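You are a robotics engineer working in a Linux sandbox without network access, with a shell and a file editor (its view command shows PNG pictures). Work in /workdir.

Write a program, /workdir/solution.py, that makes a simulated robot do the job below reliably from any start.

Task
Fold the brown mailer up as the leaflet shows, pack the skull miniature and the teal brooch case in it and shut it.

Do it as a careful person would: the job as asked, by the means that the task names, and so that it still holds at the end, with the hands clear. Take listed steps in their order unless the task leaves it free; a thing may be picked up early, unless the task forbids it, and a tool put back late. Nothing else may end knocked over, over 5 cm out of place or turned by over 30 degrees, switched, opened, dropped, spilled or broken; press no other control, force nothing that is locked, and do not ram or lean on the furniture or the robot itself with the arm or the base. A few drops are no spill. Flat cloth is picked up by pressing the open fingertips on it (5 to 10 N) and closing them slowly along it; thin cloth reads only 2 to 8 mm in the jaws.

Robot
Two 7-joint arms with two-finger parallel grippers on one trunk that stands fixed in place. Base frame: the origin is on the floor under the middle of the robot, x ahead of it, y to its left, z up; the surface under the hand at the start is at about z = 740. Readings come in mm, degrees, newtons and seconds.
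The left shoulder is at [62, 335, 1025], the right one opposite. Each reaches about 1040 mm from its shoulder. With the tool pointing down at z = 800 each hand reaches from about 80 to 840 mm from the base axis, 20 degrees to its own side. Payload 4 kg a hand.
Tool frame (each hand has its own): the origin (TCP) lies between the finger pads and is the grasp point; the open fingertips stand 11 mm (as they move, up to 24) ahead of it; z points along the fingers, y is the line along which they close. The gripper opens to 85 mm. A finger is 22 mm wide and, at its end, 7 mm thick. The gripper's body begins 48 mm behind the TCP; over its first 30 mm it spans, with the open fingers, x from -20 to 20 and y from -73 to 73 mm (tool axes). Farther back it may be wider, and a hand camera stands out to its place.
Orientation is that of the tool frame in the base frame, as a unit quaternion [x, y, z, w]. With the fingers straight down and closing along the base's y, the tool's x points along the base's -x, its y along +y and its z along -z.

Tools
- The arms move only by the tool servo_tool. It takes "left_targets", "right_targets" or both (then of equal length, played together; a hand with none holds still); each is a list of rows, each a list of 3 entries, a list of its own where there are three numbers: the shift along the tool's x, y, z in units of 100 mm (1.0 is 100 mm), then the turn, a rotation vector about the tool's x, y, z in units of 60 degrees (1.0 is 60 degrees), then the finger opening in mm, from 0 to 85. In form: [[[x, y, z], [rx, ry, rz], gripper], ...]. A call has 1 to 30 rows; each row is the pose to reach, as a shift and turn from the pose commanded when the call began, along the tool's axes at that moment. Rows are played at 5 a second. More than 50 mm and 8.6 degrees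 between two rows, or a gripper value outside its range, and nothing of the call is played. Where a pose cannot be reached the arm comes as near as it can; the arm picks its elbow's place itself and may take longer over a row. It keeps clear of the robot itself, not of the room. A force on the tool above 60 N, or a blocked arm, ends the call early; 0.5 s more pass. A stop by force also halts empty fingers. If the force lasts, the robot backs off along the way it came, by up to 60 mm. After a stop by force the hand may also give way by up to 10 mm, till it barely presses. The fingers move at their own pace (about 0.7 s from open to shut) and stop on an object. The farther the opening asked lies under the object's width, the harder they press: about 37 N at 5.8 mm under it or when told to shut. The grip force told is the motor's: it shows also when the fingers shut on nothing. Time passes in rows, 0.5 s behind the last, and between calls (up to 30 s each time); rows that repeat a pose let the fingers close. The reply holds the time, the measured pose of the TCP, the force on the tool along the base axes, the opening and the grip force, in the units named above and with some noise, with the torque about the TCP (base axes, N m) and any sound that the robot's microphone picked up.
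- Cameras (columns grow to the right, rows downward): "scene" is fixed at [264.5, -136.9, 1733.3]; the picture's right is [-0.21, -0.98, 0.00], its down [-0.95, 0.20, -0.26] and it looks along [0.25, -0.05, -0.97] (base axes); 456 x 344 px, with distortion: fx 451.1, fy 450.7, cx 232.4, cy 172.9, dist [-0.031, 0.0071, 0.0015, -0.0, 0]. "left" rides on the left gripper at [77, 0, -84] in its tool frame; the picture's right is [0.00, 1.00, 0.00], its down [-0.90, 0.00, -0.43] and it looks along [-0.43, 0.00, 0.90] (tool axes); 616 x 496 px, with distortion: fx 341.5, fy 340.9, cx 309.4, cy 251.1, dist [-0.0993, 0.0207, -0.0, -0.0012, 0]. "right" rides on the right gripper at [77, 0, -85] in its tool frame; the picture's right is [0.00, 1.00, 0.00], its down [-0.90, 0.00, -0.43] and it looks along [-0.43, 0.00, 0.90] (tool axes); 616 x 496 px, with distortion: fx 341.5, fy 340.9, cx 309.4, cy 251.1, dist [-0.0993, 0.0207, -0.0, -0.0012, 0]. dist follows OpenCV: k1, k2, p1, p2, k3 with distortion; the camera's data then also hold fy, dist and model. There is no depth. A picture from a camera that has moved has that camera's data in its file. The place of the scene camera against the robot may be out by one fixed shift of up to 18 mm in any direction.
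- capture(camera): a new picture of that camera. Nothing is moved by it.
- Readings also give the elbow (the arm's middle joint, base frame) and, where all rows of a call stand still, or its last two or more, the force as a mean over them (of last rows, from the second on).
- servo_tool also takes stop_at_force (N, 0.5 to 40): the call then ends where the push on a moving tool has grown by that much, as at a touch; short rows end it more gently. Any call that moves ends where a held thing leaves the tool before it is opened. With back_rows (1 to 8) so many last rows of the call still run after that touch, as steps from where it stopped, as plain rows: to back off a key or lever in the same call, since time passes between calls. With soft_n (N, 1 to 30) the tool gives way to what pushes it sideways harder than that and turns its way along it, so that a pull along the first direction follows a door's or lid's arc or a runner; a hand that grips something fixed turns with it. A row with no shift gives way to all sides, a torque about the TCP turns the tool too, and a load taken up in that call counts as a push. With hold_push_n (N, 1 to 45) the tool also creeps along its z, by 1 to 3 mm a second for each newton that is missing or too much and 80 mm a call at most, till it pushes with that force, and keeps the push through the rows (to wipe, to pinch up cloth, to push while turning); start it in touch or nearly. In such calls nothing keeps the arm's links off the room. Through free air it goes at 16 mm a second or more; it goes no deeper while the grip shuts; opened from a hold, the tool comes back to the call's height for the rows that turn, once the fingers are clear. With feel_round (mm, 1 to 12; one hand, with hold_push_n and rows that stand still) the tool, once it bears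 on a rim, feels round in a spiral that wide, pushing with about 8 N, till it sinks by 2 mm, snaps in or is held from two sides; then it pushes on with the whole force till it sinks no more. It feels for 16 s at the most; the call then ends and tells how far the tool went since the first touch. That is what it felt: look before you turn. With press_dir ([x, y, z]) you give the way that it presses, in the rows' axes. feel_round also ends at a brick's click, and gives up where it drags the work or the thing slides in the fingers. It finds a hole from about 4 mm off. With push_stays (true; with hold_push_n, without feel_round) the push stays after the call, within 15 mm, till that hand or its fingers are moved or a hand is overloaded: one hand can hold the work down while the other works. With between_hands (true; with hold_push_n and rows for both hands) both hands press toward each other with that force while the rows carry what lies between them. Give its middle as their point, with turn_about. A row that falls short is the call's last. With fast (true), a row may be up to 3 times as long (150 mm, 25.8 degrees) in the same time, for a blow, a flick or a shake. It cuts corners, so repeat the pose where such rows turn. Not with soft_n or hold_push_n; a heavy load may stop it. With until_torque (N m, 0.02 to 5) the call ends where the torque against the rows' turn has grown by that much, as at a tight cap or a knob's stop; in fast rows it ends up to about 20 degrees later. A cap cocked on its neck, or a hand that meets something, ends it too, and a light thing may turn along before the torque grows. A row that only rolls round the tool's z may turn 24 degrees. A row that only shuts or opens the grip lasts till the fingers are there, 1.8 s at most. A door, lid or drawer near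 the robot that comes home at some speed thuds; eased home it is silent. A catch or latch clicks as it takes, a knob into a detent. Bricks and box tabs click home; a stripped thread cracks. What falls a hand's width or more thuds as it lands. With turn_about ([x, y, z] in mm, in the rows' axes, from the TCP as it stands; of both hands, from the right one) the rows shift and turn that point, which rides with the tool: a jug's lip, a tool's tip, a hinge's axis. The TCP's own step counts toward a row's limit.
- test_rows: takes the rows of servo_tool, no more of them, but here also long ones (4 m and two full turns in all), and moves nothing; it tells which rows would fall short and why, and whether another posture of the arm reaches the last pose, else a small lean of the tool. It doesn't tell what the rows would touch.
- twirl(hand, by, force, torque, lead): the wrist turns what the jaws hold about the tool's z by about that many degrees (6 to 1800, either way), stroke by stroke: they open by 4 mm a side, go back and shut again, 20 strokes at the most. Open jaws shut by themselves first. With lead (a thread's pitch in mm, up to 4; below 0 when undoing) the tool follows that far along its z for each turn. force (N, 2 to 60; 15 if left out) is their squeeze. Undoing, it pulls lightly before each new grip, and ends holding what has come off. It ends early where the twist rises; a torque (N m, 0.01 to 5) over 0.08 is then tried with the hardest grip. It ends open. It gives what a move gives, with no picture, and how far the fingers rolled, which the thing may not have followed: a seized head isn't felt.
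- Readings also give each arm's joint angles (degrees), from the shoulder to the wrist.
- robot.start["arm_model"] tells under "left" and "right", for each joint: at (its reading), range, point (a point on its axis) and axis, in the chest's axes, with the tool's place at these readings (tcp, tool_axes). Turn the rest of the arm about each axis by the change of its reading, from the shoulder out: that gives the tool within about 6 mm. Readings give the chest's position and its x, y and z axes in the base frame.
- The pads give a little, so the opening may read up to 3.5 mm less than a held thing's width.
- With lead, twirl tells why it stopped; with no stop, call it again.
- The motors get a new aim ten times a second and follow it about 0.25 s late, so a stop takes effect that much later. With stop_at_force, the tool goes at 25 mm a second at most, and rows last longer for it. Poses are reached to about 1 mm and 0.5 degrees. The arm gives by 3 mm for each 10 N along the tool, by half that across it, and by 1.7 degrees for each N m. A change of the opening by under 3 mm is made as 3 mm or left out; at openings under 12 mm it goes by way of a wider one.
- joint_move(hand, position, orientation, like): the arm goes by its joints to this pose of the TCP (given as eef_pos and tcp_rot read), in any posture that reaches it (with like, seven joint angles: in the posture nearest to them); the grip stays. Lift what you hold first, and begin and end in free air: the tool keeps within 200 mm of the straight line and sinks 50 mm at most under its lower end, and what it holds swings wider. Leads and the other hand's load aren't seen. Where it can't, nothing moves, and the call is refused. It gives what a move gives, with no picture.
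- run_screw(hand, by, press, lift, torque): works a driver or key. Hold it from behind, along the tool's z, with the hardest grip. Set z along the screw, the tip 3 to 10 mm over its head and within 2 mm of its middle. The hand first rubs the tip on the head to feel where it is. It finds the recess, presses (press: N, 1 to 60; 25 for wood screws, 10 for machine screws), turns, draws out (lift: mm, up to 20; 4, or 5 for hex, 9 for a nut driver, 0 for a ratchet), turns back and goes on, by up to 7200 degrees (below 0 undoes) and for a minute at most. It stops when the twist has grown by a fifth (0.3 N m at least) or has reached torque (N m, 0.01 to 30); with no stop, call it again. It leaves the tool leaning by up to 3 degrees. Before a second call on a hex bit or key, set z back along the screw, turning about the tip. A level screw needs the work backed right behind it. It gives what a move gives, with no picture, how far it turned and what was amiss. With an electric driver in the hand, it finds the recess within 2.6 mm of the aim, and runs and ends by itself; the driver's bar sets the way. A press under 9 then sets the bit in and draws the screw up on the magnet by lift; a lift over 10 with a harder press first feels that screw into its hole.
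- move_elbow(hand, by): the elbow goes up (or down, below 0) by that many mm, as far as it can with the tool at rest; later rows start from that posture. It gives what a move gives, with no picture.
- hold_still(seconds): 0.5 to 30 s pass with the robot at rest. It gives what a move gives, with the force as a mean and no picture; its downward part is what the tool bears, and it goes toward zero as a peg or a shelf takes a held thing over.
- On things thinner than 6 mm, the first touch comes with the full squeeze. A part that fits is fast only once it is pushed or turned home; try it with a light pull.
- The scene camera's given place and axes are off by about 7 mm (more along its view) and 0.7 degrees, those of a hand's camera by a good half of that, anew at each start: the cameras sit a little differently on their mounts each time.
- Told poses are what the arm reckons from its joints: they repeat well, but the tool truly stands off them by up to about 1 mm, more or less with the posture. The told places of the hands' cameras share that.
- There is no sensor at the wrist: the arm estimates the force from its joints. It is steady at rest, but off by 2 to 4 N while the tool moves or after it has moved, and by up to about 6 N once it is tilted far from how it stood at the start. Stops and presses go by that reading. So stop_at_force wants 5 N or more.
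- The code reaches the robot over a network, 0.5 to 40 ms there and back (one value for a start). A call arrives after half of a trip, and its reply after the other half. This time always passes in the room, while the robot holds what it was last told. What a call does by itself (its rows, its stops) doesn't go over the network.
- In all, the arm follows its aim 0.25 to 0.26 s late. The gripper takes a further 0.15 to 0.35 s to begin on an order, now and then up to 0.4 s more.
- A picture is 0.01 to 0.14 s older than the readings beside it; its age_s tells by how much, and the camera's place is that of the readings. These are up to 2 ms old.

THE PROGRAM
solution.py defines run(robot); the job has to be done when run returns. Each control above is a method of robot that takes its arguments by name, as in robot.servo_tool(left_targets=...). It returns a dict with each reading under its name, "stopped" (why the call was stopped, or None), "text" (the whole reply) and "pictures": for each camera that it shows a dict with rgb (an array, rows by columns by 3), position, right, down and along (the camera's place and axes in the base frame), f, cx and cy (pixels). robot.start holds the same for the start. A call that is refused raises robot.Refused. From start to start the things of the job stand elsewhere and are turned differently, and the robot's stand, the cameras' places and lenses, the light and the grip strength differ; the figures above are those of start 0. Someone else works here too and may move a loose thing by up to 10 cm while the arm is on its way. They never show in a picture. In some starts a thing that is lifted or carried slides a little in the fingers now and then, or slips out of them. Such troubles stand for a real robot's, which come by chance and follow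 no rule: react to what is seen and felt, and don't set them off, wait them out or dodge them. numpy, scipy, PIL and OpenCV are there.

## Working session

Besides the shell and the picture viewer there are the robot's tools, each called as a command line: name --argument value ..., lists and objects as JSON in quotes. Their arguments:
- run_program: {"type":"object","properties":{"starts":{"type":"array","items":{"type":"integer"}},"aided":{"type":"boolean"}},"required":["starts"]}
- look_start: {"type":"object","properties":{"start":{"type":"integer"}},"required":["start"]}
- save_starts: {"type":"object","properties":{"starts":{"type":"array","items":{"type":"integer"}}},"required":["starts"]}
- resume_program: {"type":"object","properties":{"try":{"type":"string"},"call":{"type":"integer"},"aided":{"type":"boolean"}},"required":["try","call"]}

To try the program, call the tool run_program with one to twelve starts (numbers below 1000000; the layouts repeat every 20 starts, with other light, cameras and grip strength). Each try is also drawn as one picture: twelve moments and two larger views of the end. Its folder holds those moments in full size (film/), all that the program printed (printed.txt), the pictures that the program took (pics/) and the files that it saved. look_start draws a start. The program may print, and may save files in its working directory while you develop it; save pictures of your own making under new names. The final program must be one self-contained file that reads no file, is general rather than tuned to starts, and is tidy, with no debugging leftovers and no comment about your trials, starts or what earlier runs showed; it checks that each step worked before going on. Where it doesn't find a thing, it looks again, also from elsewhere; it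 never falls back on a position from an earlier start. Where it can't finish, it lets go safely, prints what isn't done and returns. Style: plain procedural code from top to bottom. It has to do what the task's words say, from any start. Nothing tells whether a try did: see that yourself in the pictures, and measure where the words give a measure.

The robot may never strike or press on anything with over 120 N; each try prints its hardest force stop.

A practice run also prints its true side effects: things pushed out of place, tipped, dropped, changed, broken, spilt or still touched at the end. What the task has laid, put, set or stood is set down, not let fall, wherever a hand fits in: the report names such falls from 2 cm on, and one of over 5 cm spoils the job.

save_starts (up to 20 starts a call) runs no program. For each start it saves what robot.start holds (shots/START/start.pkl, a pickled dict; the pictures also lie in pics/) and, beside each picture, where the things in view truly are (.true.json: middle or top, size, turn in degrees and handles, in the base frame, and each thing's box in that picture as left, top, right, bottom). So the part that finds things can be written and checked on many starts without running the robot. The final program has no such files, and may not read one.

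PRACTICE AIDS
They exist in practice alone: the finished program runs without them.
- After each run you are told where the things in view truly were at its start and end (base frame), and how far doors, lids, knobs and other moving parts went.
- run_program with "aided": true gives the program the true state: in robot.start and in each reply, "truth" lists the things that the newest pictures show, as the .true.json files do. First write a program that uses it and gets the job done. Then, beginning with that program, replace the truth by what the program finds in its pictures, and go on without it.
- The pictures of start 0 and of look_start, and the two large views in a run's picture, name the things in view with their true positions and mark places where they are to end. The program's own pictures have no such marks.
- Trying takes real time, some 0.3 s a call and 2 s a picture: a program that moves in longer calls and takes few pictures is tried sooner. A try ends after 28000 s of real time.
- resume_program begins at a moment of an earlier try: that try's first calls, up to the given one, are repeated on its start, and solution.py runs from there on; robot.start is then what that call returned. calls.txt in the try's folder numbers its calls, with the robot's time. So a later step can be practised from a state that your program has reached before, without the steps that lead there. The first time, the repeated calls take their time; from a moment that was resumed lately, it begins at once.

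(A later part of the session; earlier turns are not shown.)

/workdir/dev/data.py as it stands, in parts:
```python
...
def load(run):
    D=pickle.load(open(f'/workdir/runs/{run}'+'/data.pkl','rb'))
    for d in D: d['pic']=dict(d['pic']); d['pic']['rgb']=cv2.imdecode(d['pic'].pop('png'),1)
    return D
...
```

```bash
cd /workdir && cat src/4_job.py; cat dev/hook.py; cat dev/r.sh; cat dev/build.sh
```

```text
# ---------------------------------------------------------------- looking

def look(h, pose):
    if step_count(S.aim[h], pose, 1, 1) > 1:
        approach(h, [pose])
    return analyse(h, S.robot.capture(camera=h)['pictures'][h])


def look_pose(h, shift):
    """Beside and above the mailer, with the camera about where it is already."""
    s = SIDE[h]
    v, tilt, camera = (-35, -10, V) if S.aim[h][1][0, 0] > 0.5 else (10, 0, -V)
    point = np.array([140 * s, v, 240]) + np.multiply(shift, (s, 1, 1))
    return easiest(h, [hand(point, lean(20 * s, tilt), turn(UP, roll) @ camera, 85) for roll in (0, 20, -20)])


def inspect(hands, *creases):
    """Find the mailer's place anew, and tell how far these creases are folded."""
    views = []
    for shift in ((0, 0, 0), (10, -40, 50), (50, 20, 30)):
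        views += [look(h, look_pose(h, shift)) for h in hands]
        if locate(views, creases):
            return np.array([S.angles[name] for name in creases])
    raise Trouble('the mailer is not to be seen')


def survey():
    """Look at the flat blank from all round. That also tells how the cameras sit on the hands."""
    for _ in range(3):
        views = []
        for h, s in SIDE.items():
            poses = [hand((0, 0, 240), lean(0, -25), V, 85), hand((60 * s, 50, 200), lean(15 * s, -5), V, 85),
                     hand((0, 10, 220), -UP, -s * U, 85), hand((60 * s, 0, 150), -UP, -V, 85),
                     hand((110 * s, 20, 240), lean(20 * s, 0), -V, 85)]
            approach(h, poses)
            views += [look(h, pose) for pose in poses]
            if h == 'left':
                withdraw(h)
        guess = search(views[::3], np.arange(-180, 180, 5), 500)
        place, agreeing = fit_outline(views, guess, PANELS, calibrate=True)
        if agreeing > 400:
            set_frame(*place[:2], wrap(place[2]))
            measure_table(views)
            return True
        S.mount = {h: np.zeros(6) for h in SIDE}
        set_frame(S.place[0], np.clip(guess[1], -150, 150), SQUARE)
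        withdraw('right')
    return False


def find_items(names):
    """Look over the table on the right until these items are found. Returns the views."""
    views, S.items = [], {}
    for x, y in ((0, -230), (10, -350), (-40, -120), (50, -420), (0, 60)):
        poses = [(np.array([S.edge + 120 + x, S.lane + y - 3 * tilt, S.table + 290]),
                  turn(UP, SQUARE + roll) @ tool_axes(lean(tilt, 0), -V), 85)
                 for roll in (0, 25, -25, 50, -50) for tilt in (-12, 12)]
        views.append(look('right', easiest('right', poses)))
        if len(views) > 1:
            for name in set(names) - set(S.items):
                place = find_item(views, name, (S.edge + 130, S.lane + y), 260)
                if place is not None:
                    S.items[name] = place
            if len(S.items) == len(names):
                return views
    raise Trouble('not found: the ' + ', the '.join(set(names) - set(S.items)))


# ---------------------------------------------------------------- handling the items

def item_pose(name, place, w, opening, tilt=0):
    """The right hand across an item's width, with its fingertips w over the table."""
    axes = turn(UP, place[2]) @ turn(V, tilt) @ tool_axes(lean(0, -10), -V)
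    return np.r_[place[:2], S.table + w] - axes[:, 2] * tip_length(ITEMS[name].width), axes, opening


def finger_room(name, place):
    """How far the fingers would be from the other item and the mailer's walls, with the item at this place."""
    fingers = place[:2] + np.outer((1, -1), (cos(place[2]), sin(place[2]))) * (ITEMS[name].width / 2 + 15)
    things = [(other, np.array([ITEMS[key].width, ITEMS[key].length]) / 2)
              for key, other in S.items.items() if key != name] + [(S.place, (115, 75))]
    beyond = [np.abs((fingers - middle[:2]) @ turn(UP, middle[2])[:2, :2]) - half for middle, half in things]
    return np.linalg.norm(np.maximum(beyond, 0), axis=2).min()


def grip_place(name):
    """The item's place with a turn that is easy for the wrist and leaves room for the fingers."""
    place = S.items[name]
    yaws = SQUARE + wrap(place[2] - SQUARE + np.array([0, ITEMS[name].period]), 180)
    return max((np.r_[place[:2], yaw] for yaw in yaws),
               key=lambda grip: min(25, finger_room(name, grip)) - abs(grip[2] - SQUARE) / 10)


def drag_clear(name, place):
    """Slide an item to a freer place with a fingertip on its top."""
    spots = [place + (60 * cos(a), 60 * sin(a), 0) for a in range(180, 361, 30)]
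    spot = max(spots, key=lambda s: min(40, finger_room(name, s)) - 0.3 * abs(s[0] - S.edge - 115))
    top, end = (item_pose(name, where, ITEM_HEIGHT + 3, 0) for where in (place, spot))
    approach('right', [shifted(top, 80 * UP), top, end])
    hold_down('right', top, 8)
    move({'right': [(np.r_[end[0][:2], S.aim['right'][0][2]], *end[1:])]}, mm=5, **pressing_down('right', 8))
    move({'right': [shifted(S.aim['right'], 80 * UP)]})


def holds(name):
    return abs(S.reply['right_opening'] - ITEMS[name].width) < 5 and S.aim['right'][2] == 0


def pick_up(name, onward):
    """Take an item, looking at it again on the way down. False if it is gone, hemmed in or not gripped."""
    width, place = ITEMS[name].width, grip_place(name)
    if finger_room(name, place) < 12:
        drag_clear(name, place)
        return False
    approach('right', [item_pose(name, place, w, 85) for w in (110, 7, 35)] + onward)
    for w in (110, 50):
        move({'right': [item_pose(name, place, w, 85)]})
        found = find_item([look('right', S.aim['right'])], name, place[:2], 30, 0.65, shaded=True)
        if found is not None:
            change = wrap(found - place, np.array([360, 360, ITEMS[name].period]))
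            place = place + change * (0.5 if np.abs(change).max() < 10 else 1)
        elif np.linalg.norm(place[:2] - S.lost_at) > 10:
            S.lost_at = place[:2]
            return False
    move({'right': [item_pose(name, place, 28, width + 22)]})
    if not move({'right': [item_pose(name, place, 7, width + 22)]}, stop_at_force=10):
        jaws('right', 0)
    if not holds(name):
        jaws('right', 85)
    move({'right': [item_pose(name, place, 32, S.aim['right'][2])]})
    return holds(name)


def set_down(name, pose, gap):
    """Lower the held item until it touches or reaches this pose, and draw the fingers off it."""
    move({'right': [pose]}, mm=3, stop_at_force=12)
    jaws('right', ITEMS[name].width + gap)
    position, axes, opening = S.aim['right']
    move({'right': [(position - 30 * axes[:, 2], axes, opening)]}, mm=20)


def parking_spot(name, views):
    """The nearest roomy place on the table that is out of the way of the folding."""
    points = map_points(4)
    room = 4 * cv2.distanceTransform(cv2.medianBlur(free_table(views), 7), cv2.DIST_L2, 5)
    for key, other in S.items.items():
        distance = np.linalg.norm(points[..., :2] - other[:2], axis=2)
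        room = np.minimum(room, distance - 45) if key != name else np.where(distance < 45, np.maximum(room, 30), room)
    x, beyond = points[..., 0] - S.edge, S.lane - points[..., 1]
    score = np.minimum(room, 70) - 0.1 * beyond - 0.02 * np.abs(x - 110) - 1e3 * ((np.abs(x - 115) > 55) | (beyond < 345))
    return np.r_[points[np.unravel_index(score.argmax(), score.shape)][:2], SQUARE]


def clear_the_way():
    """Put aside any item that lies where the blank or the right hand will come."""
    for _ in range(8):
        views = find_items(ITEMS)
        name = max(S.items, key=lambda key: S.items[key][1])
        if S.items[name][1] < S.lane - 310:
            return True
        spot = parking_spot(name, views)
        way = [item_pose(name, spot, w, 0) for w in (32, 14, 7)]
        if pick_up(name, way):
            move({'right': way[:2]})
            if holds(name):
                set_down(name, way[2], 22)
    raise Trouble('the items are in the way')


def look_inside(name, least):
    """True if the item lies in the mailer, on its floor or on the other item. Notes how far to the right."""
    for u in (20, -10, 50):
        view = look('right', hand((u, -10, 160), lean(u / 4, -5), -V, 85))
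        for height, score in ((CARD + ITEM_HEIGHT, least), (CARD + 2 * ITEM_HEIGHT, 1.1)):
            place = find_item([view], name, S.place[:2], 55, score, height)
            if place is not None:
                S.packed[name] = S.axes[:2, 0] @ (place[:2] - S.place[:2])
                return True
    return False


def pack(name):
    def over(u, w, tilt):
        return item_pose(name, np.r_[to_base((u, 3, 0))[:2], S.place[2]], w, 0, tilt)

    berth = ITEMS[name].berth
    for taken in S.packed.values():
        berth = np.copysign(berth, -taken)
    tilt = -12 * np.sign(berth)
    way = [over(190, 32, 0), over(150, 88, 0), over(berth / 2, 88, tilt), over(berth, 45, tilt), over(berth, 26, tilt)]
    find_items([key for key in ITEMS if key not in S.packed])
    if not pick_up(name, way):
        return False
    move({'right': way[:3]})
    carried = holds(name)
    if carried:
        move({'right': way[3:]}, mm=20)
        set_down(name, over(berth, 15, tilt), 7)
        move({'right': [shifted(way[2], 12 * UP, S.aim['right'][2])]}, mm=20)
    return look_inside(name, 0.65 if carried else 0.9)


# ---------------------------------------------------------------- the steps, each with its check

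def expect(**folds):
    """Say how the creases should now stand; the pictures are read with that in mind."""
    for ending, angle in folds.items():
        S.angles.update({name: angle for name in PANELS if name.endswith(ending.replace('_', ' '))})


def bring_to_edge():
    goal = np.array([S.edge + 46, S.lane, SQUARE])
    for _ in range(8):
        if (np.abs(wrap(S.place - goal)) < (12, 15, 4)).all():
            return True
        slide_blank(*plan_slide(goal))
        withdraw('right')
        inspect(['left'])
    return False


def fold_back_wall():
    if S.angles['back wall'] < 20:
        if not bring_to_edge():
            return False
        start_back_wall()
        expect(back_wall=39)
    hold_flap()
    if inspect(['left'], 'back wall')[0] < 20:
        raise Trouble('the back wall stayed flat')
    crease_back_wall()
    expect(back_wall=91, back_ear=-39)
    return inspect(['left'], 'back wall')[0] > 75


def fold_front_wall():
    crease_front_wall()
    expect(front_wall=89, front_ear=-30)
    return inspect(['right', 'left'], 'front wall', 'back wall')[0] > 72


def draw_from_edge():
    goal = np.array([S.edge + 92, S.lane, SQUARE])
    push_back(goal)
    inspect(['left'])
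    return (np.abs(wrap(S.place - goal)) < (15, 25, 6)).all()


def tuck_ears(h):
    if h == 'right':
        release_front()
        clear_the_way()
        inspect(['left', 'right'])
    hold_front(OTHER[h])
    fold_ears(h)
    expect(back_wall=81, **{h + '_front_ear': 86, h + '_back_ear': 83})
    return inspect([h], 'back wall', h + ' front ear', h + ' back ear')[1:].min() > 70


def stand_back_wall():
    hold_front('left')
    raise_back_wall('right')
    expect(back_wall=90)
    return inspect(['right'], 'back wall')[0] > 83


def lock_side(h):
    hold_front(OTHER[h])
    roll_side(h, creased=S.angles[h + ' wall top'] > 0)
    expect(**{h + '_outer_wall': 90, h + '_wall_top': 94, h + '_inner_wall': 85})
    clicked = seat_tab(h)
    if h == 'left':
        release_front()
    wall = inspect(['left', 'right'] if h == 'left' else [h], h + ' outer wall')[0]
    return clicked and wall > 78


def bend_lid_flaps():
    hold_front('left')
    crease_wing('right')
    release_front()
    crease_tuck_flap('left')
    crease_wing('left')
    release_wing('right')
    release_wing('left')
    expect(wing=102, tuck_flap=48)
    return inspect(['left', 'right'], 'lid', 'tuck flap')[1] > 25


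def shut():
    hold_side('right')
    inspect(['left'])
    down = shut_lid('left')
    move({'right': [shifted(S.aim['right'], 25 * UP), shifted(S.aim['right'], (25, 0, 50))]})
    expect(lid=90, tuck_flap=88)
    lid, flap = inspect(['left', 'right'], 'lid', 'tuck flap')
    return down and lid > 85 and flap > 70


def let_go():
    """Open both hands a little and take them off the work."""
    for h in SIDE:
        try:
            for name in filter(holds, ITEMS if h == 'right' else ()):
                set_down(name, shifted(S.aim[h], (S.table + 7 - fingertips(h)[2]) * UP), 7)
            jaws(h, min(85, S.reply[h + '_opening'] + 20))
            position, axes, opening = S.aim[h]
            move({h: [(position - 60 * axes[:, 2], axes, opening)]}, mm=20, loosely=True)
            withdraw(h)
        except (Trouble, S.robot.Refused) as trouble:
            print(f'The {h} hand is not clear: {trouble}')
    S.holder = None


def attempt(step, arguments, tries):
    """Do a step until it is seen to have worked."""
    for _ in range(tries):
        try:
            if step(*arguments):
                return True
        except (Trouble, S.robot.Refused) as trouble:
            print(f'Trouble: {trouble}')
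            let_go()
            try:
                inspect(['left'])
            except (Trouble, S.robot.Refused):
                pass
    return False


def begin(robot):
    start = robot.start
    S.robot, S.reply, S.clicks, S.holder, S.lost_at = robot, start, 0, None, np.zeros(2)
    S.table, S.edge, S.lane, S.headroom = 740.0, None, 30.0, 130
    S.chest = np.array(start['chest position'], float)
    S.arms = {h: {key: np.array(start['arm_model'][h][key], float)
                  for key in ('axis', 'point', 'at', 'range', 'tcp', 'tool_axes')} for h in SIDE}
    S.aim = {h: (None, None, min(85, start[h + '_opening'])) for h in SIDE}
    S.aim = {h: measured(h) for h in SIDE}
    S.pushing = dict.fromkeys(SIDE, False)
    S.mount, S.tints = {h: np.zeros(6) for h in SIDE}, {h: [] for h in SIDE}
    S.angles, S.items, S.packed = dict.fromkeys(PANELS, 0), {}, {}
    set_frame(540, S.lane, SQUARE)


STEPS = [('find the mailer', survey, (), 1),
         ('make room for the mailer', clear_the_way, (), 2),
         ('fold the back wall', fold_back_wall, (), 3),
         ('fold the front wall', fold_front_wall, (), 3),
         ('draw the mailer from the edge', draw_from_edge, (), 3),
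         ('fold the left ears', tuck_ears, ('left',), 3),
         ('fold the right ears', tuck_ears, ('right',), 3),
         ('stand the back wall upright', stand_back_wall, (), 3),
         ('lock the right side', lock_side, ('right',), 3),
         ('lock the left side', lock_side, ('left',), 3),
         *((f'pack the {name}', pack, (name,), 6) for name in ITEMS),
         ('bend the flaps of the lid', bend_lid_flaps, (), 3),
         ('shut the lid', shut, (), 3)]


def run(robot):
    begin(robot)
    for i, (_, step, arguments, tries) in enumerate(STEPS):
        if not attempt(step, arguments, tries):
            let_go()
            print('Not done: ' + ', '.join(what for what, *_ in STEPS[i:]) + '.')
            return
    print('The mailer is folded, packed and shut.')

# ======== development hook
import pickle, os, sys, time, traceback
np.set_printoptions(precision=1, suppress=True, linewidth=200)
class Proxy:
    def __init__(s, robot): s.robot=robot; s.start=robot.start; s.Refused=robot.Refused; s.n=0; s.truth={}
    def __getattr__(s, name):
        f=getattr(s.robot,name)
        def call(**kw):
            try: r=f(**kw)
            except s.Refused as e: log('  REFUSED',name,e); raise
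            s.n+=1
            if 'truth' in r:
                t=r['truth']; t=t['things'] if isinstance(t,dict) else t
                if name=='capture': s.truth={x['name'].replace('brown mailer ',''):x for x in t}; TRUE.update(s.truth)
            ex=[l for l in r['text'].split('\n') if not l.startswith(('t:','left_','right_','chest','head pan','left joints allow','right joints allow')) and 'changed by as much' not in l and ('held thing' not in l or 'pack' in TAG[0] or 'room' in TAG[0]) and l.strip()]
            if 'stop_at_force' in kw: ex=[l for l in ex if not l.startswith('stopped')]
            if ex and name!='capture': log('  !',s.n,[l[:150] for l in ex])
            if name!='capture': CALLS.append((s.n,TAG[0],name,kw,{k:v for k,v in r.items() if k not in('pictures','truth')}))
            if name=='capture':
                h=kw['camera']
                DATA.append(dict(n=s.n,tag=TAG[0],h=h,pic=r['pictures'][h],truth=s.truth,place=S.place.copy(),angles=dict(S.angles),mount=dict(S.mount),tints=[*S.tints[h]],
                    tcp={k:(S.reply[k+'_eef_pos'],S.reply[k+'_tcp_rot'],S.reply[k+'_opening']) for k in SIDE}))
            return r
        return call
CALLS=[]; DATA=[]; TAG=['']; TRUE={}
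def log(*a):
    with open('log.txt','a') as f: print(*a,file=f)
SH=lambda n:''.join(w[0] for w in n.split()).upper()
def dump():
    for d in DATA:
        if 'rgb' in d['pic']:
            d['pic']=dict(d['pic']); d['pic']['png']=cv2.imencode('.png',d['pic'].pop('rgb'))[1]
    pickle.dump(CALLS,open('calls.pkl','wb')); pickle.dump(DATA,open('data.pkl','wb'))
T0=time.time()
_attempt,_inspect,_find_item,_run,_fit,_measure,_pick=attempt,inspect,find_item,run,fit_outline,measure_table,pick_up
class Done(BaseException): pass
def attempt(step,arguments,tries):
    TAG[0]=name=[w for w,s,a,_ in STEPS if s is step and a==arguments][0]
    if name==STOP: raise Done()
    pickle.dump({k:v for k,v in vars(S).items() if k not in('robot','reply')},open(f'state_{S.robot.n}.pkl','wb'))
    log('==',name,'call',S.robot.n,'t',S.reply['t'],'clock',round(time.time()-T0))
    def logged(*a):
        try: ok=step(*a)
        except Trouble as e: log('  TROUBLE',S.robot.n,e); raise
        if not ok: log('  FAILED',S.robot.n); print('check failed:',name)
        return ok
    return _attempt(logged,arguments,tries)
AG=[]
def fit_outline(*a,**k):
    r=_fit(*a,**k); AG.append(int(r[1])); return r
def terr():
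    m=TRUE.get('brown mailer'); return '' if m is None else wrap(S.place-(*m['centre'][:2],m['yaw']))
def inspect(hands,*creases):
    TRUE.clear(); AG.clear(); r=_inspect(hands,*creases); A={k.replace('lid wing','wing'):v['now'] for k,v in TRUE.items() if 'now' in v}
    log('   ',S.robot.n,S.place,terr(),AG,' '.join(f"{SH(k)}={S.angles[k]:.0f}/{A.get(k,np.nan):.0f}" for k in creases)); return r
def measure_table(views):
    _measure(views); log('   ',S.place,terr(),AG,'edge',S.edge,'lane',S.lane)
_match=match_item; SC=[]
def match_item(view,name,middle,yaw,reach,step,*a):
    r=_match(view,name,middle,yaw,reach,step,*a)
    if step<1: SC.append(r[0])
    return r
def find_item(views,name,middle,reach,*a,**k):
    SC.clear(); p=_find_item(views,name,middle,reach,*a,**k); t=S.robot.truth.get(name)
    e='' if t is None else (t['centre'],t['yaw']) if p is None else np.r_[p[:2]-t['centre'][:2],wrap(p[2]-t['yaw'],90)]
    log('     ',S.robot.n,name[:5],reach,np.reshape(SC,(len(views),-1)).max(1).round(2).tolist().__repr__() if 0 else ' '.join(f'{x:.2f}' for x in np.reshape(SC,(len(views),-1)).max(1)),p,e); return p
def pick_up(*a):
    r=_pick(*a); log('      picked',S.robot.n,r,S.reply['right_opening']); return r
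_set=set_down
def set_down(name,pose,gap):
    S.robot.capture(camera='right'); t=S.robot.truth.get(name); p,R,_=measured('right')
    if t: log('      in hand',S.robot.n,R.T@(np.array(t['centre'])-p),'tilt',t.get('tilt'),'yaw',t['yaw'])
    _set(name,pose,gap)
STOP=None; RESUME=None; AFTER=''
def run(robot):
    global begin,STEPS
    robot=Proxy(robot)
    if RESUME:
        def begin(robot):
            S.lost_at=np.zeros(2); S.pushing=dict.fromkeys(SIDE,False); vars(S).update(pickle.load(open(RESUME[0],'rb'))); S.robot=robot; S.reply=robot.start
            for h in SIDE:
                if step_count(S.aim[h],measured(h),8,5)>1: S.aim[h]=(*measured(h)[:2],min(85,S.reply[h+'_opening']))
            exec(AFTER)
        STEPS=STEPS[[w for w,*_ in STEPS].index(RESUME[1]):]
    try: _run(robot)
    except Done: pass
    except Exception: print(TAG[0],traceback.format_exc()[-900:])
    log('end t',S.reply['t'],'clock',round(time.time()-T0)); dump()
#!/bin/sh
# r.sh run call step stop [expfile] [python line]
cd /workdir
dev/build.sh dev "RESUME=('/workdir/runs/$1/state_$2.pkl','$3'); STOP='$4'"
[ -n "$5" ] && cat dev/$5 >> solution.py
printf '%s\n' "$6" >> solution.py
python -m py_compile solution.py
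#!/bin/sh
# build.sh final | dev ["python line"]
cd /workdir
cat src/1_motion.py src/2_vision.py src/2b_items.py src/3_steps.py src/4_job.py > solution.py
if [ "$1" = dev ]; then cat dev/hook.py >> solution.py; printf '%s\n' "$2" >> solution.py; fi
python -m py_compile solution.py
```

```bash
cd /workdir && cat src/2_vision.py src/2b_items.py; cat dev/exp_drop.py
```

```text
# ---------------------------------------------------------------- pictures

MAP_FROM, MAP_TO = np.array([300, -640]), np.array([900, 560])     # part of the table that is mapped


def project(view, points, mount=None):
    """Pixels of points in the base frame; `mount` is how far the camera sits off its given place."""
    mount = S.mount[view.h] if mount is None else mount
    local = (points - view.position) @ view.axes - mount[:3]
    local = local @ Rotation.from_rotvec(mount[3:], degrees=True).as_matrix()
    x, y = np.moveaxis(np.clip(local[..., :2] / np.maximum(local[..., 2:], 1), -1.5, 1.5), -1, 0)
    k1, k2, p1, p2, k3 = view.dist
    r2 = x * x + y * y
    radial = 1 + k1 * r2 + k2 * r2 ** 2 + k3 * r2 ** 3
    return np.stack([view.f * (x * radial + 2 * p1 * x * y + p2 * (r2 + 2 * x * x)) + view.cx,
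                     view.fy * (y * radial + 2 * p2 * x * y + p1 * (r2 + 2 * y * y)) + view.cy], -1)


def sample(layer, pixels, outside=0.0):
    pixels = pixels.astype(np.float32)
    return cv2.remap(layer, pixels[..., 0], pixels[..., 1], cv2.INTER_LINEAR, borderValue=(outside,) * 3)


def map_points(step):
    x, y = np.meshgrid(*(np.arange(a, b, step) for a, b in zip(MAP_FROM, MAP_TO)), indexing='ij')
    return np.dstack([x, y, np.full(x.shape, S.table)])


def ramp(value, zero, one):
    return np.clip((value - zero) / (one - zero), 0, 1).astype(np.float32)


def analyse(h, picture):
    """A picture as layers that tell its colours against the table's own: brown card is warmer."""
    view = SimpleNamespace(h=h, **picture)
    view.axes = np.column_stack([view.right, view.down, view.along])
    logs = np.log(cv2.GaussianBlur(view.rgb.astype(np.float32), (0, 0), 0.9) + 4)
    red, green, blue = np.moveaxis(logs, 2, 0)
    layers = np.dstack([green, (red - blue) / 0.24, red - 1.9 * green + 0.9 * blue])
    points = map_points(6)
    seen = sample(layers, project(view, points))[np.abs(points[..., 0] - 530) < 100]
    seen = seen[seen[:, 0] > max(3.5, seen[:, 0].max() - 0.9)]
    if len(seen) < 30:
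        raise Trouble('the camera does not see the table')
    levels = np.arange(-1, 4, 0.05)
    counts = (np.abs(seen[:, 1] - levels[:, None]) < 0.15).sum(1)
    S.tints[h].append(levels[np.argmax(counts > 0.3 * counts.max())])
    level = np.median(S.tints[h])
    for _ in range(4):
        apart = np.abs(seen[:, 1] - level)
        plain = np.median(seen[apart < apart.min() + 0.35], axis=0)
        level = plain[1]
    view.light, view.warm, view.red = (layer.copy() for layer in np.moveaxis(layers - plain, 2, 0))
    view.table = ramp(np.abs(view.warm), 0.6, 0.4) * ramp(np.abs(view.red), 0.09, 0.05) * ramp(view.light, -1.2, -0.9)
    view.card = ramp(view.warm, 0.5, 0.7) * ramp(np.abs(view.red), 0.14, 0.08) * ramp(view.light, -2, -1.6)
    return view


# ---------------------------------------------------------------- seeing the mailer

def build_panels():
    """For each panel its parent, a point and the direction of its crease, and its flat outline."""
    def both(half):
        return half + [(-u, v) for u, v in half[::-1]]

    ear = [(80, 54), (123, 54), (125.5, 57), (125.5, 90), (102, 106), (80, 106)]
    wing = [(71.5, 111), (80, 112.5), (90, 117.5), (100, 125.5), (110, 138), (120, 154), (120, 185), (71.5, 201.5)]
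    panels = {'floor': (None, 0 * U, U, both([(83.2, -DEPTH), (83.2, DEPTH)])),
              'front wall': ('floor', -DEPTH * V, -U, both([(80, -108.7), (80, -DEPTH)])),
              'back wall': ('floor', DEPTH * V, U, both([(80, DEPTH), (80, 109.5)])),
              'lid': ('back wall', 109.5 * V, U, both([(71.5, 109.5), (71.5, 208.9)])),
              'tuck flap': ('lid', 208.9 * V, U, both([(67, 208.9), (67, 240), (61, 254), (47, 260)]))}
    for h, s in SIDE.items():
        for name, parent, outline in (
                ('front ear', 'front wall', [(u, -v) for u, v in ear]), ('back ear', 'back wall', ear),
                ('wing', 'lid', wing),
                ('outer wall', 'floor', [(83.2, -52.5), (141.3, -52.5), (141.3, 52.5), (83.2, 52.5)]),
                ('wall top', h + ' outer wall', [(141.3, -48.5), (148.2, -48.5), (148.2, 48.5), (141.3, 48.5)]),
                ('inner wall', h + ' wall top', [(148.2, -48), (202.2, -45), (202.2, 45), (148.2, 48)])):
            panels[f'{h} {name}'] = (parent, s * outline[0][0] * U, -s * V, [(s * u, v) for u, v in outline])
    return panels


PANELS = build_panels()
CREASE_RANGES = {'wall': (0, 150), 'top': (0, 96), 'ear': (-42, 120), 'lid': (-18, 90), 'wing': (0, 132), 'flap': (0, 108)}


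def panel_rims(angles):
    """For each panel, points along its rim on both faces, and the way out of it at each."""
    frames, rims = {None: (np.eye(3), CARD / 2 * UP)}, {}
    for name, (parent, crease, axis, outline) in PANELS.items():
        axes, origin = frames[parent]
        fold = turn(axis, angles.get(name, 0))
        axes, origin = frames[name] = axes @ fold, origin + axes @ (crease - fold @ crease)
        corners = np.c_[outline, np.zeros(len(outline))]
        points, ways = [], []
        for a, b in zip(corners, np.roll(corners, -1, 0)):
            count = int(np.linalg.norm(b - a) / 6) + 1
            points.append(np.linspace(a, b, 2 * count + 1)[1::2])
            ways += [unit(b - a)] * count
        faces = np.array([-CARD / 2 * UP, CARD / 2 * UP])[:, None]
        rims[name] = SimpleNamespace(points=(np.vstack(points) + faces) @ axes.T + origin, along=np.array(ways) @ axes.T,
                                     corners=(corners + faces).reshape(-1, 3) @ axes.T + origin)
    return rims


def placed(place, points):
    return points @ turn(UP, place[2]).T + (place[0], place[1], S.table)


def fill(shape, polygons):
    mask = np.zeros(shape, np.uint8)
    for polygon in polygons:
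        cv2.fillConvexPoly(mask, cv2.convexHull(np.round(polygon * 8).astype(np.int32)), 1, shift=3)
    return mask.astype(np.float32)


def silhouette(view, place, rims):
    return fill(view.light.shape, [project(view, placed(place, np.vstack([*rim.points, rim.corners])))
                                   for rim in rims.values()])


def search(views, yaws, reach):
    """The place within reach where the mailer covers card and has table round it."""
    rims, step, half = panel_rims(S.angles), 4, 75
    points = map_points(step)
    near = np.linalg.norm(points[..., :2] - S.place[:2], axis=2) < reach
    evidence = [sample(view.card - view.table, project(view, points)) for view in views]
    best = (-np.inf, S.place)
    for yaw in yaws:
        score = 0
        for view, layer in zip(views, evidence):
            shadows = []
            for rim in rims.values():
                rays = placed((*S.place[:2], yaw), rim.corners) - view.position
                ground = view.position + rays * (S.table - view.position[2]) / np.minimum(rays[:, 2:], -30)
                shadows.append((ground[:, :2] - S.place[:2])[:, ::-1] / step + half)
            inside = fill((2 * half + 1,) * 2, shadows)
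            kernel = 2 * inside - cv2.dilate(inside, np.ones((11, 11)))
            score = score + near * cv2.filter2D(layer, -1, kernel, borderType=cv2.BORDER_CONSTANT)
        cell = np.array(np.unravel_index(score.argmax(), score.shape))
        best = max(best, (score.max(), np.r_[MAP_FROM + step * cell, yaw]), key=lambda b: b[0])
    return best[1]


def outer_rim(view, place, rim):
    """A panel's rim on whichever face is seen outermost, and the outward normals in the picture."""
    pixels = project(view, placed(place, rim.points))
    tangent = project(view, placed(place, rim.points[0] + rim.along)) - pixels[0]
    normals = tangent[:, ::-1] * (1, -1) / np.maximum(np.linalg.norm(tangent, axis=1, keepdims=True), 1e-6)
    normals *= np.sign(((pixels.mean(0) - pixels.mean((0, 1))) * normals).sum(1, keepdims=True))
    return rim.points[(pixels * normals).sum(2).argmax(0), np.arange(len(normals))], normals


def fit_crease(views, name):
    """Find how far a crease is folded: the mailer must cover card, and the panel's rim must show."""
    def score(angle):
        rims, total = panel_rims({**S.angles, name: angle}), -2 * abs(angle - S.angles[name])
        for view in [view for view in views if view.h in name] or views:
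            points, normals = outer_rim(view, S.place, rims[name])
            across = project(view, placed(S.place, points))[:, None] + np.arange(-5, 2)[:, None] * normals[:, None]
            total += 600 * ramp(np.ptp(sample(view.light, across), axis=1), 0, 0.4).mean()
            total += (silhouette(view, S.place, rims) * (1.3 * view.card - 0.7 * view.table - 0.3)).sum()
        return total

    first, last = CREASE_RANGES[name.split()[-1]]
    coarse = max(np.arange(first, last + 1, 6), key=score)
    S.angles[name] = max(coarse + np.arange(-4, 5, 2), key=score)


def find_edges(view, place, rims, names, reach):
    """Where the outline of these panels truly lies: model points, image normals and pixels found."""
    points, normals = map(np.vstack, zip(*(outer_rim(view, place, rims[name]) for name in names)))
    offsets = np.arange(-reach - 4, reach + 5)
    lines = project(view, placed(place, points))[:, None] + offsets[:, None] * normals[:, None]
    free = sample(silhouette(view, place, rims), lines, 1)[:, reach + 6:reach + 11].max(1) < 0.1
    warm = sample(np.clip(view.warm, 0, 1.3), lines)
    card, table = (sliding_window_view(sample(layer, lines), 3, 1).mean(2) for layer in (view.card, view.table))
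    drops = sliding_window_view(-np.diff(warm), 8, 1)
    score = drops @ np.hanning(10)[1:-1] * (card[:, :-6] > 0.5) * (table[:, 6:] > 0.5)
    rows, best = np.arange(len(points)), (score - 0.01 * np.abs(offsets[4:-4])).argmax(1)
    weights = np.maximum(drops[rows, best], 0) ** 2 + 1e-9
    shift = weights @ np.arange(-3.5, 4) / weights.sum(1)
    good = free & (score[rows, best] > 0.35)
    return points[good], normals[good], (lines[rows, best + 4] + shift[:, None] * normals)[good]


def fit_outline(views, place, names, calibrate=False):
    """Refine the mailer's place, and the cameras' too if asked. Tells how many edge points agree."""
    rims, hands = panel_rims(S.angles), sorted({view.h for view in views}) if calibrate else []
    start = np.array(place, float)

    def misses(x, edges):
        mounts = dict(zip(hands, x[3:].reshape(-1, 6)))
        return [((project(view, placed(x, points), mounts.get(view.h)) - pixels) * normals).sum(1)
                for view, (points, normals, pixels) in zip(views, edges)]

    def residuals(x, edges, scale):
        miss = np.concatenate(misses(x, edges))
        priors = x[3:].reshape(-1, 6) / (1, 1, 1.5, 0.1, 0.1, 0.08)
        return np.r_[miss / (1 + (miss / scale) ** 2) ** 0.35, priors.ravel(), (x[:3] - start) / 20]

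    for reach in (14, 7, 3):
        edges = [find_edges(view, place, rims, names, reach) for view in views]
        x = np.concatenate([place] + [S.mount[h] for h in hands])
        x = least_squares(residuals, x, args=(edges, reach / 3), max_nfev=15).x
        place = x[:3]
        S.mount.update(zip(hands, x[3:].reshape(-1, 6)))
    return place, (np.abs(np.concatenate(misses(x, edges))) < 1.5).sum()


def locate(views, creases):
    """Update the mailer's place and the angles of these creases. False if it is not seen well."""
    flat = not any(S.angles.values())
    steady = [name for name in PANELS if flat or re.search('floor|front wall|outer|top|inner', name)]
    for name in creases:
        fit_crease(views, name)
    guesses = S.place, search(views, S.place[2] + np.arange(-32, 33, 4), 140)
    place, agreeing = max((fit_outline(views, guess, steady) for guess in guesses), key=lambda fit: fit[1])
    if agreeing < 30:
        return False
    if S.holder and S.reply[S.holder + '_opening'] > CARD / 3:      # in the jaws it can only slide sideways
        place = S.place + S.axes[:, 0] * (S.axes[:, 0] @ (place - S.place))
    set_frame(*place[:2], wrap(place[2]))
    for name in creases:
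        fit_crease(views, name)
    return True


def free_table(views):
    """A map (4 mm cells) of where any view shows bare table; stains and crumbs count as such."""
    bare = np.max([sample(view.table, project(view, map_points(4))) for view in views], axis=0)
    return cv2.medianBlur((bare > 0.5).astype(np.uint8), 5)


def measure_table(views):
    """Find the table's front edge, and a lane for the work that is clear of what stands to the left."""
    points, bare = map_points(4), free_table([view for view in views if view.position[0] > 520])
    x, y = points[:, 0, 0], points[0, :, 1]
    blank = fill(bare.shape, [(placed(S.place, rim.corners)[:, :2] - MAP_FROM)[:, ::-1] / 4
                              for rim in panel_rims({}).values()])
    blank = cv2.dilate(blank, np.ones((5, 5))) > 0
    beside = ~blank & (np.abs(y - S.place[1]) < 300)
    share = (bare * beside).sum(1) / beside.sum(1)
    S.edge = x[np.argmax(share > 0.5 * share.max())] - 2
    taken = 1 - (bare | blank)[(x > S.edge + 20) & (x < S.edge + 300)].mean(0)
    S.lane = min(80, y[np.argmax((taken > 0.4) & (y > S.place[1]) | (y > 400))] - 250)


# ---------------------------------------------------------------- seeing the items

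ITEM_HEIGHT = 17
ITEMS = {'teal brooch case': SimpleNamespace(width=45, length=45, period=90, berth=-33),
         'skull miniature': SimpleNamespace(width=50, length=75, period=180, berth=31)}


def match_item(view, name, middle, yaw, reach, step, height, shaded):
    """Best fit of an item's top, so turned: a light rectangle with a red heart or a brown skull."""
    def mean(layer, size):
        return cv2.blur(layer, tuple(2 * int(mm / step / 2) + 1 for mm in size[::-1]))

    ticks = np.arange(-reach - 60, reach + 60, step)
    local = np.dstack([*np.meshgrid(ticks, ticks, indexing='ij'), np.full((len(ticks),) * 2, height)])
    grid = placed((*middle, yaw), local)
    pixels = project(view, grid)
    light, warm, red = (sample(layer, pixels, -3) for layer in (view.light, view.warm, view.red))
    size, sides = np.array([ITEMS[name].width, ITEMS[name].length]), []
    for axis, rise in enumerate(np.gradient(cv2.GaussianBlur(light, (0, 0), 1 / step), step)):
        edge = mean(rise / (np.abs(rise) + 0.04), 0.85 * size * (np.arange(2) != axis))
        sides += [s * np.roll(edge, s * round(size[axis] / 2 / step), axis) for s in (1, -1)]
    emblem = mean(light, size - 4) - mean(light, size * 0.45)
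    if name == 'teal brooch case':
        likeness = ramp(mean(red, size * 0.4) - mean(red, size - 4), 0, 0.25)
    else:
        likeness = ramp(emblem, 0, 0.2) * ramp(mean(warm, size - 4), -0.1, 0.2) * ramp(mean(red, size * 0.4), 0.3, 0.2)
    outline = 2 * np.mean(sides, 0) if shaded else np.mean(sides, 0) + np.min(sides, 0)
    score = outline * likeness * (np.abs(local[..., :2]).max(2) <= reach)
    cell = np.unravel_index(score.argmax(), score.shape)
    return score[cell], np.r_[grid[cell][:2], yaw]


def find_item(views, name, middle, reach, least=0.9, height=ITEM_HEIGHT, shaded=False):
    """An item's place (x, y, turn of its short side) near a point, or None. In shade a side may not show."""
    def best(view, middle, yaws, reach, step):
        matches = [match_item(view, name, middle, yaw, reach, step, height, shaded) for yaw in yaws]
        return max(matches, key=lambda match: match[0])

    fits = []
    for view in views:
        _, place = best(view, middle, np.arange(0, ITEMS[name].period, 6), reach, 2.5)
        fits.append(best(view, place[:2], place[2] + np.arange(-5, 6), 4, 0.5))
    score, place = max(fits, key=lambda fit: fit[0])
    return place if score > least else None
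_pack=pack; DROPS=[]
def pack(name):
    if DROPS:
        u,w=DROPS.pop(0)
        over=lambda u,w:item_pose(name, np.r_[to_base((u, 3, 0))[:2], S.place[2]], w, 0)
        way=[over(190,32),over(max(u,150),w),over(u,w)]
        find_items([key for key in ITEMS if key not in S.packed])
        if not pick_up(name,way): DROPS.insert(0,(u,w)); return False
        move({'right':way}); jaws('right',58); move({'right':[shifted(S.aim['right'],80*UP)]})
        S.robot.capture(camera='right'); log('DROPPED',u,w,S.robot.truth.get(name))
        return look_inside(name,.9)
    return _pack(name)
STEPS=[(w,pack if s is _pack else s,a,9 if s is _pack else t) for w,s,a,t in STEPS]
```

```bash
cd /workdir && cut -c1-220 runs/063_start49/log.txt | grep -v 'stops so far' | head -70; ls runs/063_start49; cat dev/shots.py
```

```text
== pack the skull miniature call 0 t 480.6 clock 1
      4 skull 260 1.39 0.83 [ 505.  -265.5   89. ] [ 1.   2.5 -1. ]
      7 skull 30 1.53 [ 504.5 -267.    89. ] [ 0.5  1.  -1. ]
      9 skull 30 1.23 [ 504.3 -266.7   90. ] [0.3 1.3 0. ]
      picked 13 True 49.9
DROPPED 190 32 {'name': 'skull miniature', 'centre': [511.0, -109.0, 748.0], 'size': [50.0, 75.0, 17.0], 'yaw': -90.0, 'tilt': 0, 'foot_top_z': [740.0, 757.0]}
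      19 skull 55 0.60 None ([511.0, -109.0, 748.0], -90.0)
      19 skull 55 0.80 None ([511.0, -109.0, 748.0], -90.0)
      21 skull 55 0.36 None ([511.0, -109.0, 748.0], -90.0)
      21 skull 55 0.50 None ([511.0, -109.0, 748.0], -90.0)
      23 skull 55 0.49 None ([511.0, -109.0, 748.0], -90.0)
      23 skull 55 0.75 None ([511.0, -109.0, 748.0], -90.0)
  FAILED 23
      27 skull 260 0.61 0.40 None ([511.0, -109.0, 748.0], -90.0)
      29 skull 260 0.61 0.34 1.37 [ 511. -106.   89.] [ 0.  3. -1.]
      32 skull 30 1.47 [ 511.5 -107.    90. ] [0.5 2.  0. ]
      34 skull 30 0.98 [ 510.8 -106.5   90. ] [-0.2  2.5  0. ]
      picked 38 True 49.9
DROPPED 122 12 {'name': 'skull miniature', 'centre': [512.0, -41.0, 748.0], 'size': [50.0, 75.0, 17.0], 'yaw': -91.0, 'tilt': 0, 'foot_top_z': [740.0, 757.0]}
      44 skull 55 0.61 None ([512.0, -41.0, 748.0], -91.0)
      44 skull 55 0.83 None ([512.0, -41.0, 748.0], -91.0)
      46 skull 55 0.62 None ([512.0, -41.0, 748.0], -91.0)
      46 skull 55 0.88 None ([512.0, -41.0, 748.0], -91.0)
      48 skull 55 0.48 None ([512.0, -41.0, 748.0], -91.0)
      48 skull 55 0.71 None ([512.0, -41.0, 748.0], -91.0)
  FAILED 48
      52 skull 260 0.53 0.66 None ([512.0, -41.0, 748.0], -91.0)
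      54 skull 260 0.53 0.66 1.32 [512.  -39.5  88. ] [ 0.   1.5 -1. ]
      picked 60 False 0.0
  FAILED 60
      64 skull 260 0.71 0.31 None ([513.0, -99.0, 748.0], -92.0)
      66 skull 260 0.71 0.32 1.41 [513.5 -97.   88. ] [0.5 2.  0. ]
      69 skull 30 1.44 [513.5 -98.   88. ] [0.5 1.  0. ]
      71 skull 30 0.90 [512.5 -97.5  88. ] [-0.5  1.5  0. ]
      picked 75 True 49.9
      in hand 78 [-3.5 -0.8 16.6] tilt 14 yaw -92.0
      84 skull 55 1.70 [517.1  53.1  86. ] [ 0.1  1.1 -1. ]
== bend the flaps of the lid call 84 t 578.1 clock 155
  TROUBLE 92 the fingers missed the wing
    100 [511.5 104.8 -91.7] [-0.5  2.8 -0.7] [46, 91] 
    126 [510.8 109.2 -94. ] [ 0.8  2.2 -1. ] [205, 208] L=-4/-1 TF=50/48
== shut the lid call 126 t 676.0 clock 317
    133 [509.9 108.3 -93.3] [-0.1  1.3 -0.3] [89, 85] 
    148 [511.7 108.3 -94.2] [ 1.7  2.3 -0.2] [211, 208] L=84/79 TF=96/99
  FAILED 148
    155 [511.3 107.4 -93.7] [0.3 1.4 0.3] [93, 92] 
    166 [512.5 108.9 -93.9] [1.5 2.9 0.1] [215, 217] L=80/80 TF=100/98
  FAILED 166
    173 [512.  107.7 -93.6] [1.  0.7 0.4] [94, 94] 
    183 [513.1 108.2 -94.4] [ 1.1  2.2 -0.4] [212, 212] L=80/80 TF=100/98
  FAILED 183
end t 820.4 clock 519
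calls.pkl
calls.txt
data.pkl
film
film.png
log.txt
pics
printed.txt
solution.py
state_0.pkl
state_126.pkl
state_84.pkl
import pickle,glob,numpy as np,sys,cv2
# shots.py run first last [cols] [scale]
run=f'/workdir/runs/{sys.argv[1]}'; a,b=int(sys.argv[2]),int(sys.argv[3])
cols=int((sys.argv[4:]or[4])[0]); sc=float((sys.argv[5:]or[.55])[0])
ims=[]
for d in pickle.load(open(run+'/data.pkl','rb')):
    if a<=d['n']<=b:
        im=cv2.resize(cv2.imdecode(d['pic']['png'],1)[...,::-1],None,fx=sc,fy=sc,interpolation=cv2.INTER_AREA); cv2.putText(im,f"{d['n']} {d['tag']} {d['h']}",(3,14),0,.5,(0,255,255),1); ims.append(im)
while len(ims)%cols: ims.append(ims[0]*0)
cv2.imwrite('/workdir/view/s.png',np.vstack([np.hstack(ims[i:i+cols]) for i in range(0,len(ims),cols)]))
```

```bash
cd /workdir && python dev/shots.py 063_start49 66 150 4 .55; cat runs/063_start49/printed.txt | head -20; python - <<'E'
import pickle
C=pickle.load(open('/workdir/runs/063_start49/calls.pkl','rb'))
for c in C:
    if c[0] in (76,77,79): print(c[0],c[4]['stopped'],'\n',c[4]['text'][:900],'\n')
E
```

```text
check failed: pack the skull miniature
check failed: pack the skull miniature
check failed: pack the skull miniature
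Trouble: the fingers missed the wing
check failed: shut the lid
check failed: shut the lid
check failed: shut the lid
Not done: shut the lid.
76 None 
 t: 570.6
left_eef_pos: [521.7, 225.3, 990.7]
left_tcp_rot: [0.003, 0.985, -0.172, -0.001]
left_contact_force: [1.8, -0.7, 0.6]
left_ft_torque: [0.08, 0.09, -0.04]
left_opening: 84.6
left_finger_force: 0.2
left_joint angles: [29.9, 29.0, 46.3, 90.3, 139.2, -78.1, 26.0]
left_elbow: [243.9, 233.1, 1391.1]
right_eef_pos: [510.5, 67.5, 842.5]
right_tcp_rot: [0.003, 0.991, -0.11, 0.082]
right_contact_force: [-1.1, -0.9, 1.1]
right_ft_torque: [0.04, -0.16, 0.06]
right_opening: 49.9
right_finger_force: 23.5
right_joint angles: [75.2, 64.9, 65.7, 65.9, 138.5, -75.7, -21.2]
right_elbow: [166.9, 38.0, 1197.9]
right joints allow a turn about the tool's z of: [160.0, -210.0]
chest position: [0.1, 0.0, 1025.0]
chest axes: [[1.0, 0.0, 0.0], [0.0, 1.0, 0.0], [0.0, 0.0, 1.0]] 

77 None 
 t: 571.9
left_eef_pos: [520.7, 225.5, 991.0]
left_tcp_rot: [0.004, 0.985, -0.172, 0.0]
left_contact_force: [2.1, -1.2, 0.5]
left_ft_torque: [0.18, 0.09, -0.07]
left_opening: 84.6
left_finger_force: 0.0
left_joint angles: [29.9, 29.0, 46.3, 90.3, 139.2, -78.1, 26.0]
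left_elbow: [243.9, 233.1, 1391.1]
right_eef_pos: [510.7, 58.8, 815.0]
right_tcp_rot: [0.004, 0.989, -0.123, 0.087]
right_contact_force: [-9.8, 5.1, 54.8]
right_ft_torque: [-1.76, 0.48, -0.21]
right_opening: 49.9
right_finger_force: 24.0
right_joint angles: [75.5, 67.2, 65.0, 67.7, 138.3, -72.9, -21.1]
right_elbow: [166.0, 46.0, 1182.1]
right joints allow a turn about the tool's z of: [170.0, -210.0]
chest position: [-1.1, 0.1, 1024.8]
chest axes: [[1.0, 0.0, 0.001], [0.0, 1.0, -0.0001], [-0.001, 0.0001, 1.0]] 

79 stopped in row 4 (right hand): the force on the tool passed its limit at 63 N (the readings are from after the stop); the commanded pose is now the measured one 
 t: 573.1
left_eef_pos: [521.5, 225.2, 990.8]
left_tcp_rot: [0.003, 0.985, -0.172, -0.001]
left_contact_force: [3.2, -0.3, -0.3]
left_ft_torque: [-0.05, 0.3, -0.04]
left_opening: 84.6
left_finger_force: 0.0
left_joint angles: [29.8, 29.0, 46.3, 90.3, 139.2, -78.1, 26.0]
left_elbow: [243.9, 233.1, 1391.1]
right_eef_pos: [512.0, 59.5, 816.2]
right_tcp_rot: [0.004, 0.988, -0.127, 0.087]
right_contact_force: [-2.6, -0.9, 5.5]
right_ft_torque: [-0.16, -0.13, -0.05]
right_opening: 49.9
right_finger_force: 23.9
right_joint angles: [75.5, 67.4, 65.2, 67.2, 138.7, -73.3, -21.7]
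right_elbow: [166.0, 46.1, 1181.0]
right joints allow a turn about the tool's z of: [160.0, -210.0]
chest position: [-0.1, 0.3, 1024.8]
chest axes: [[1.0, 0.0, 0.0001], [0.0, 1.0, 0.0], [-0.0001, 0.0, 1.0]]
stops so far: 1, the hardest at 63 N
stopped in row 4 (right hand): the force on the tool passed its limit at 63 N (th 
```

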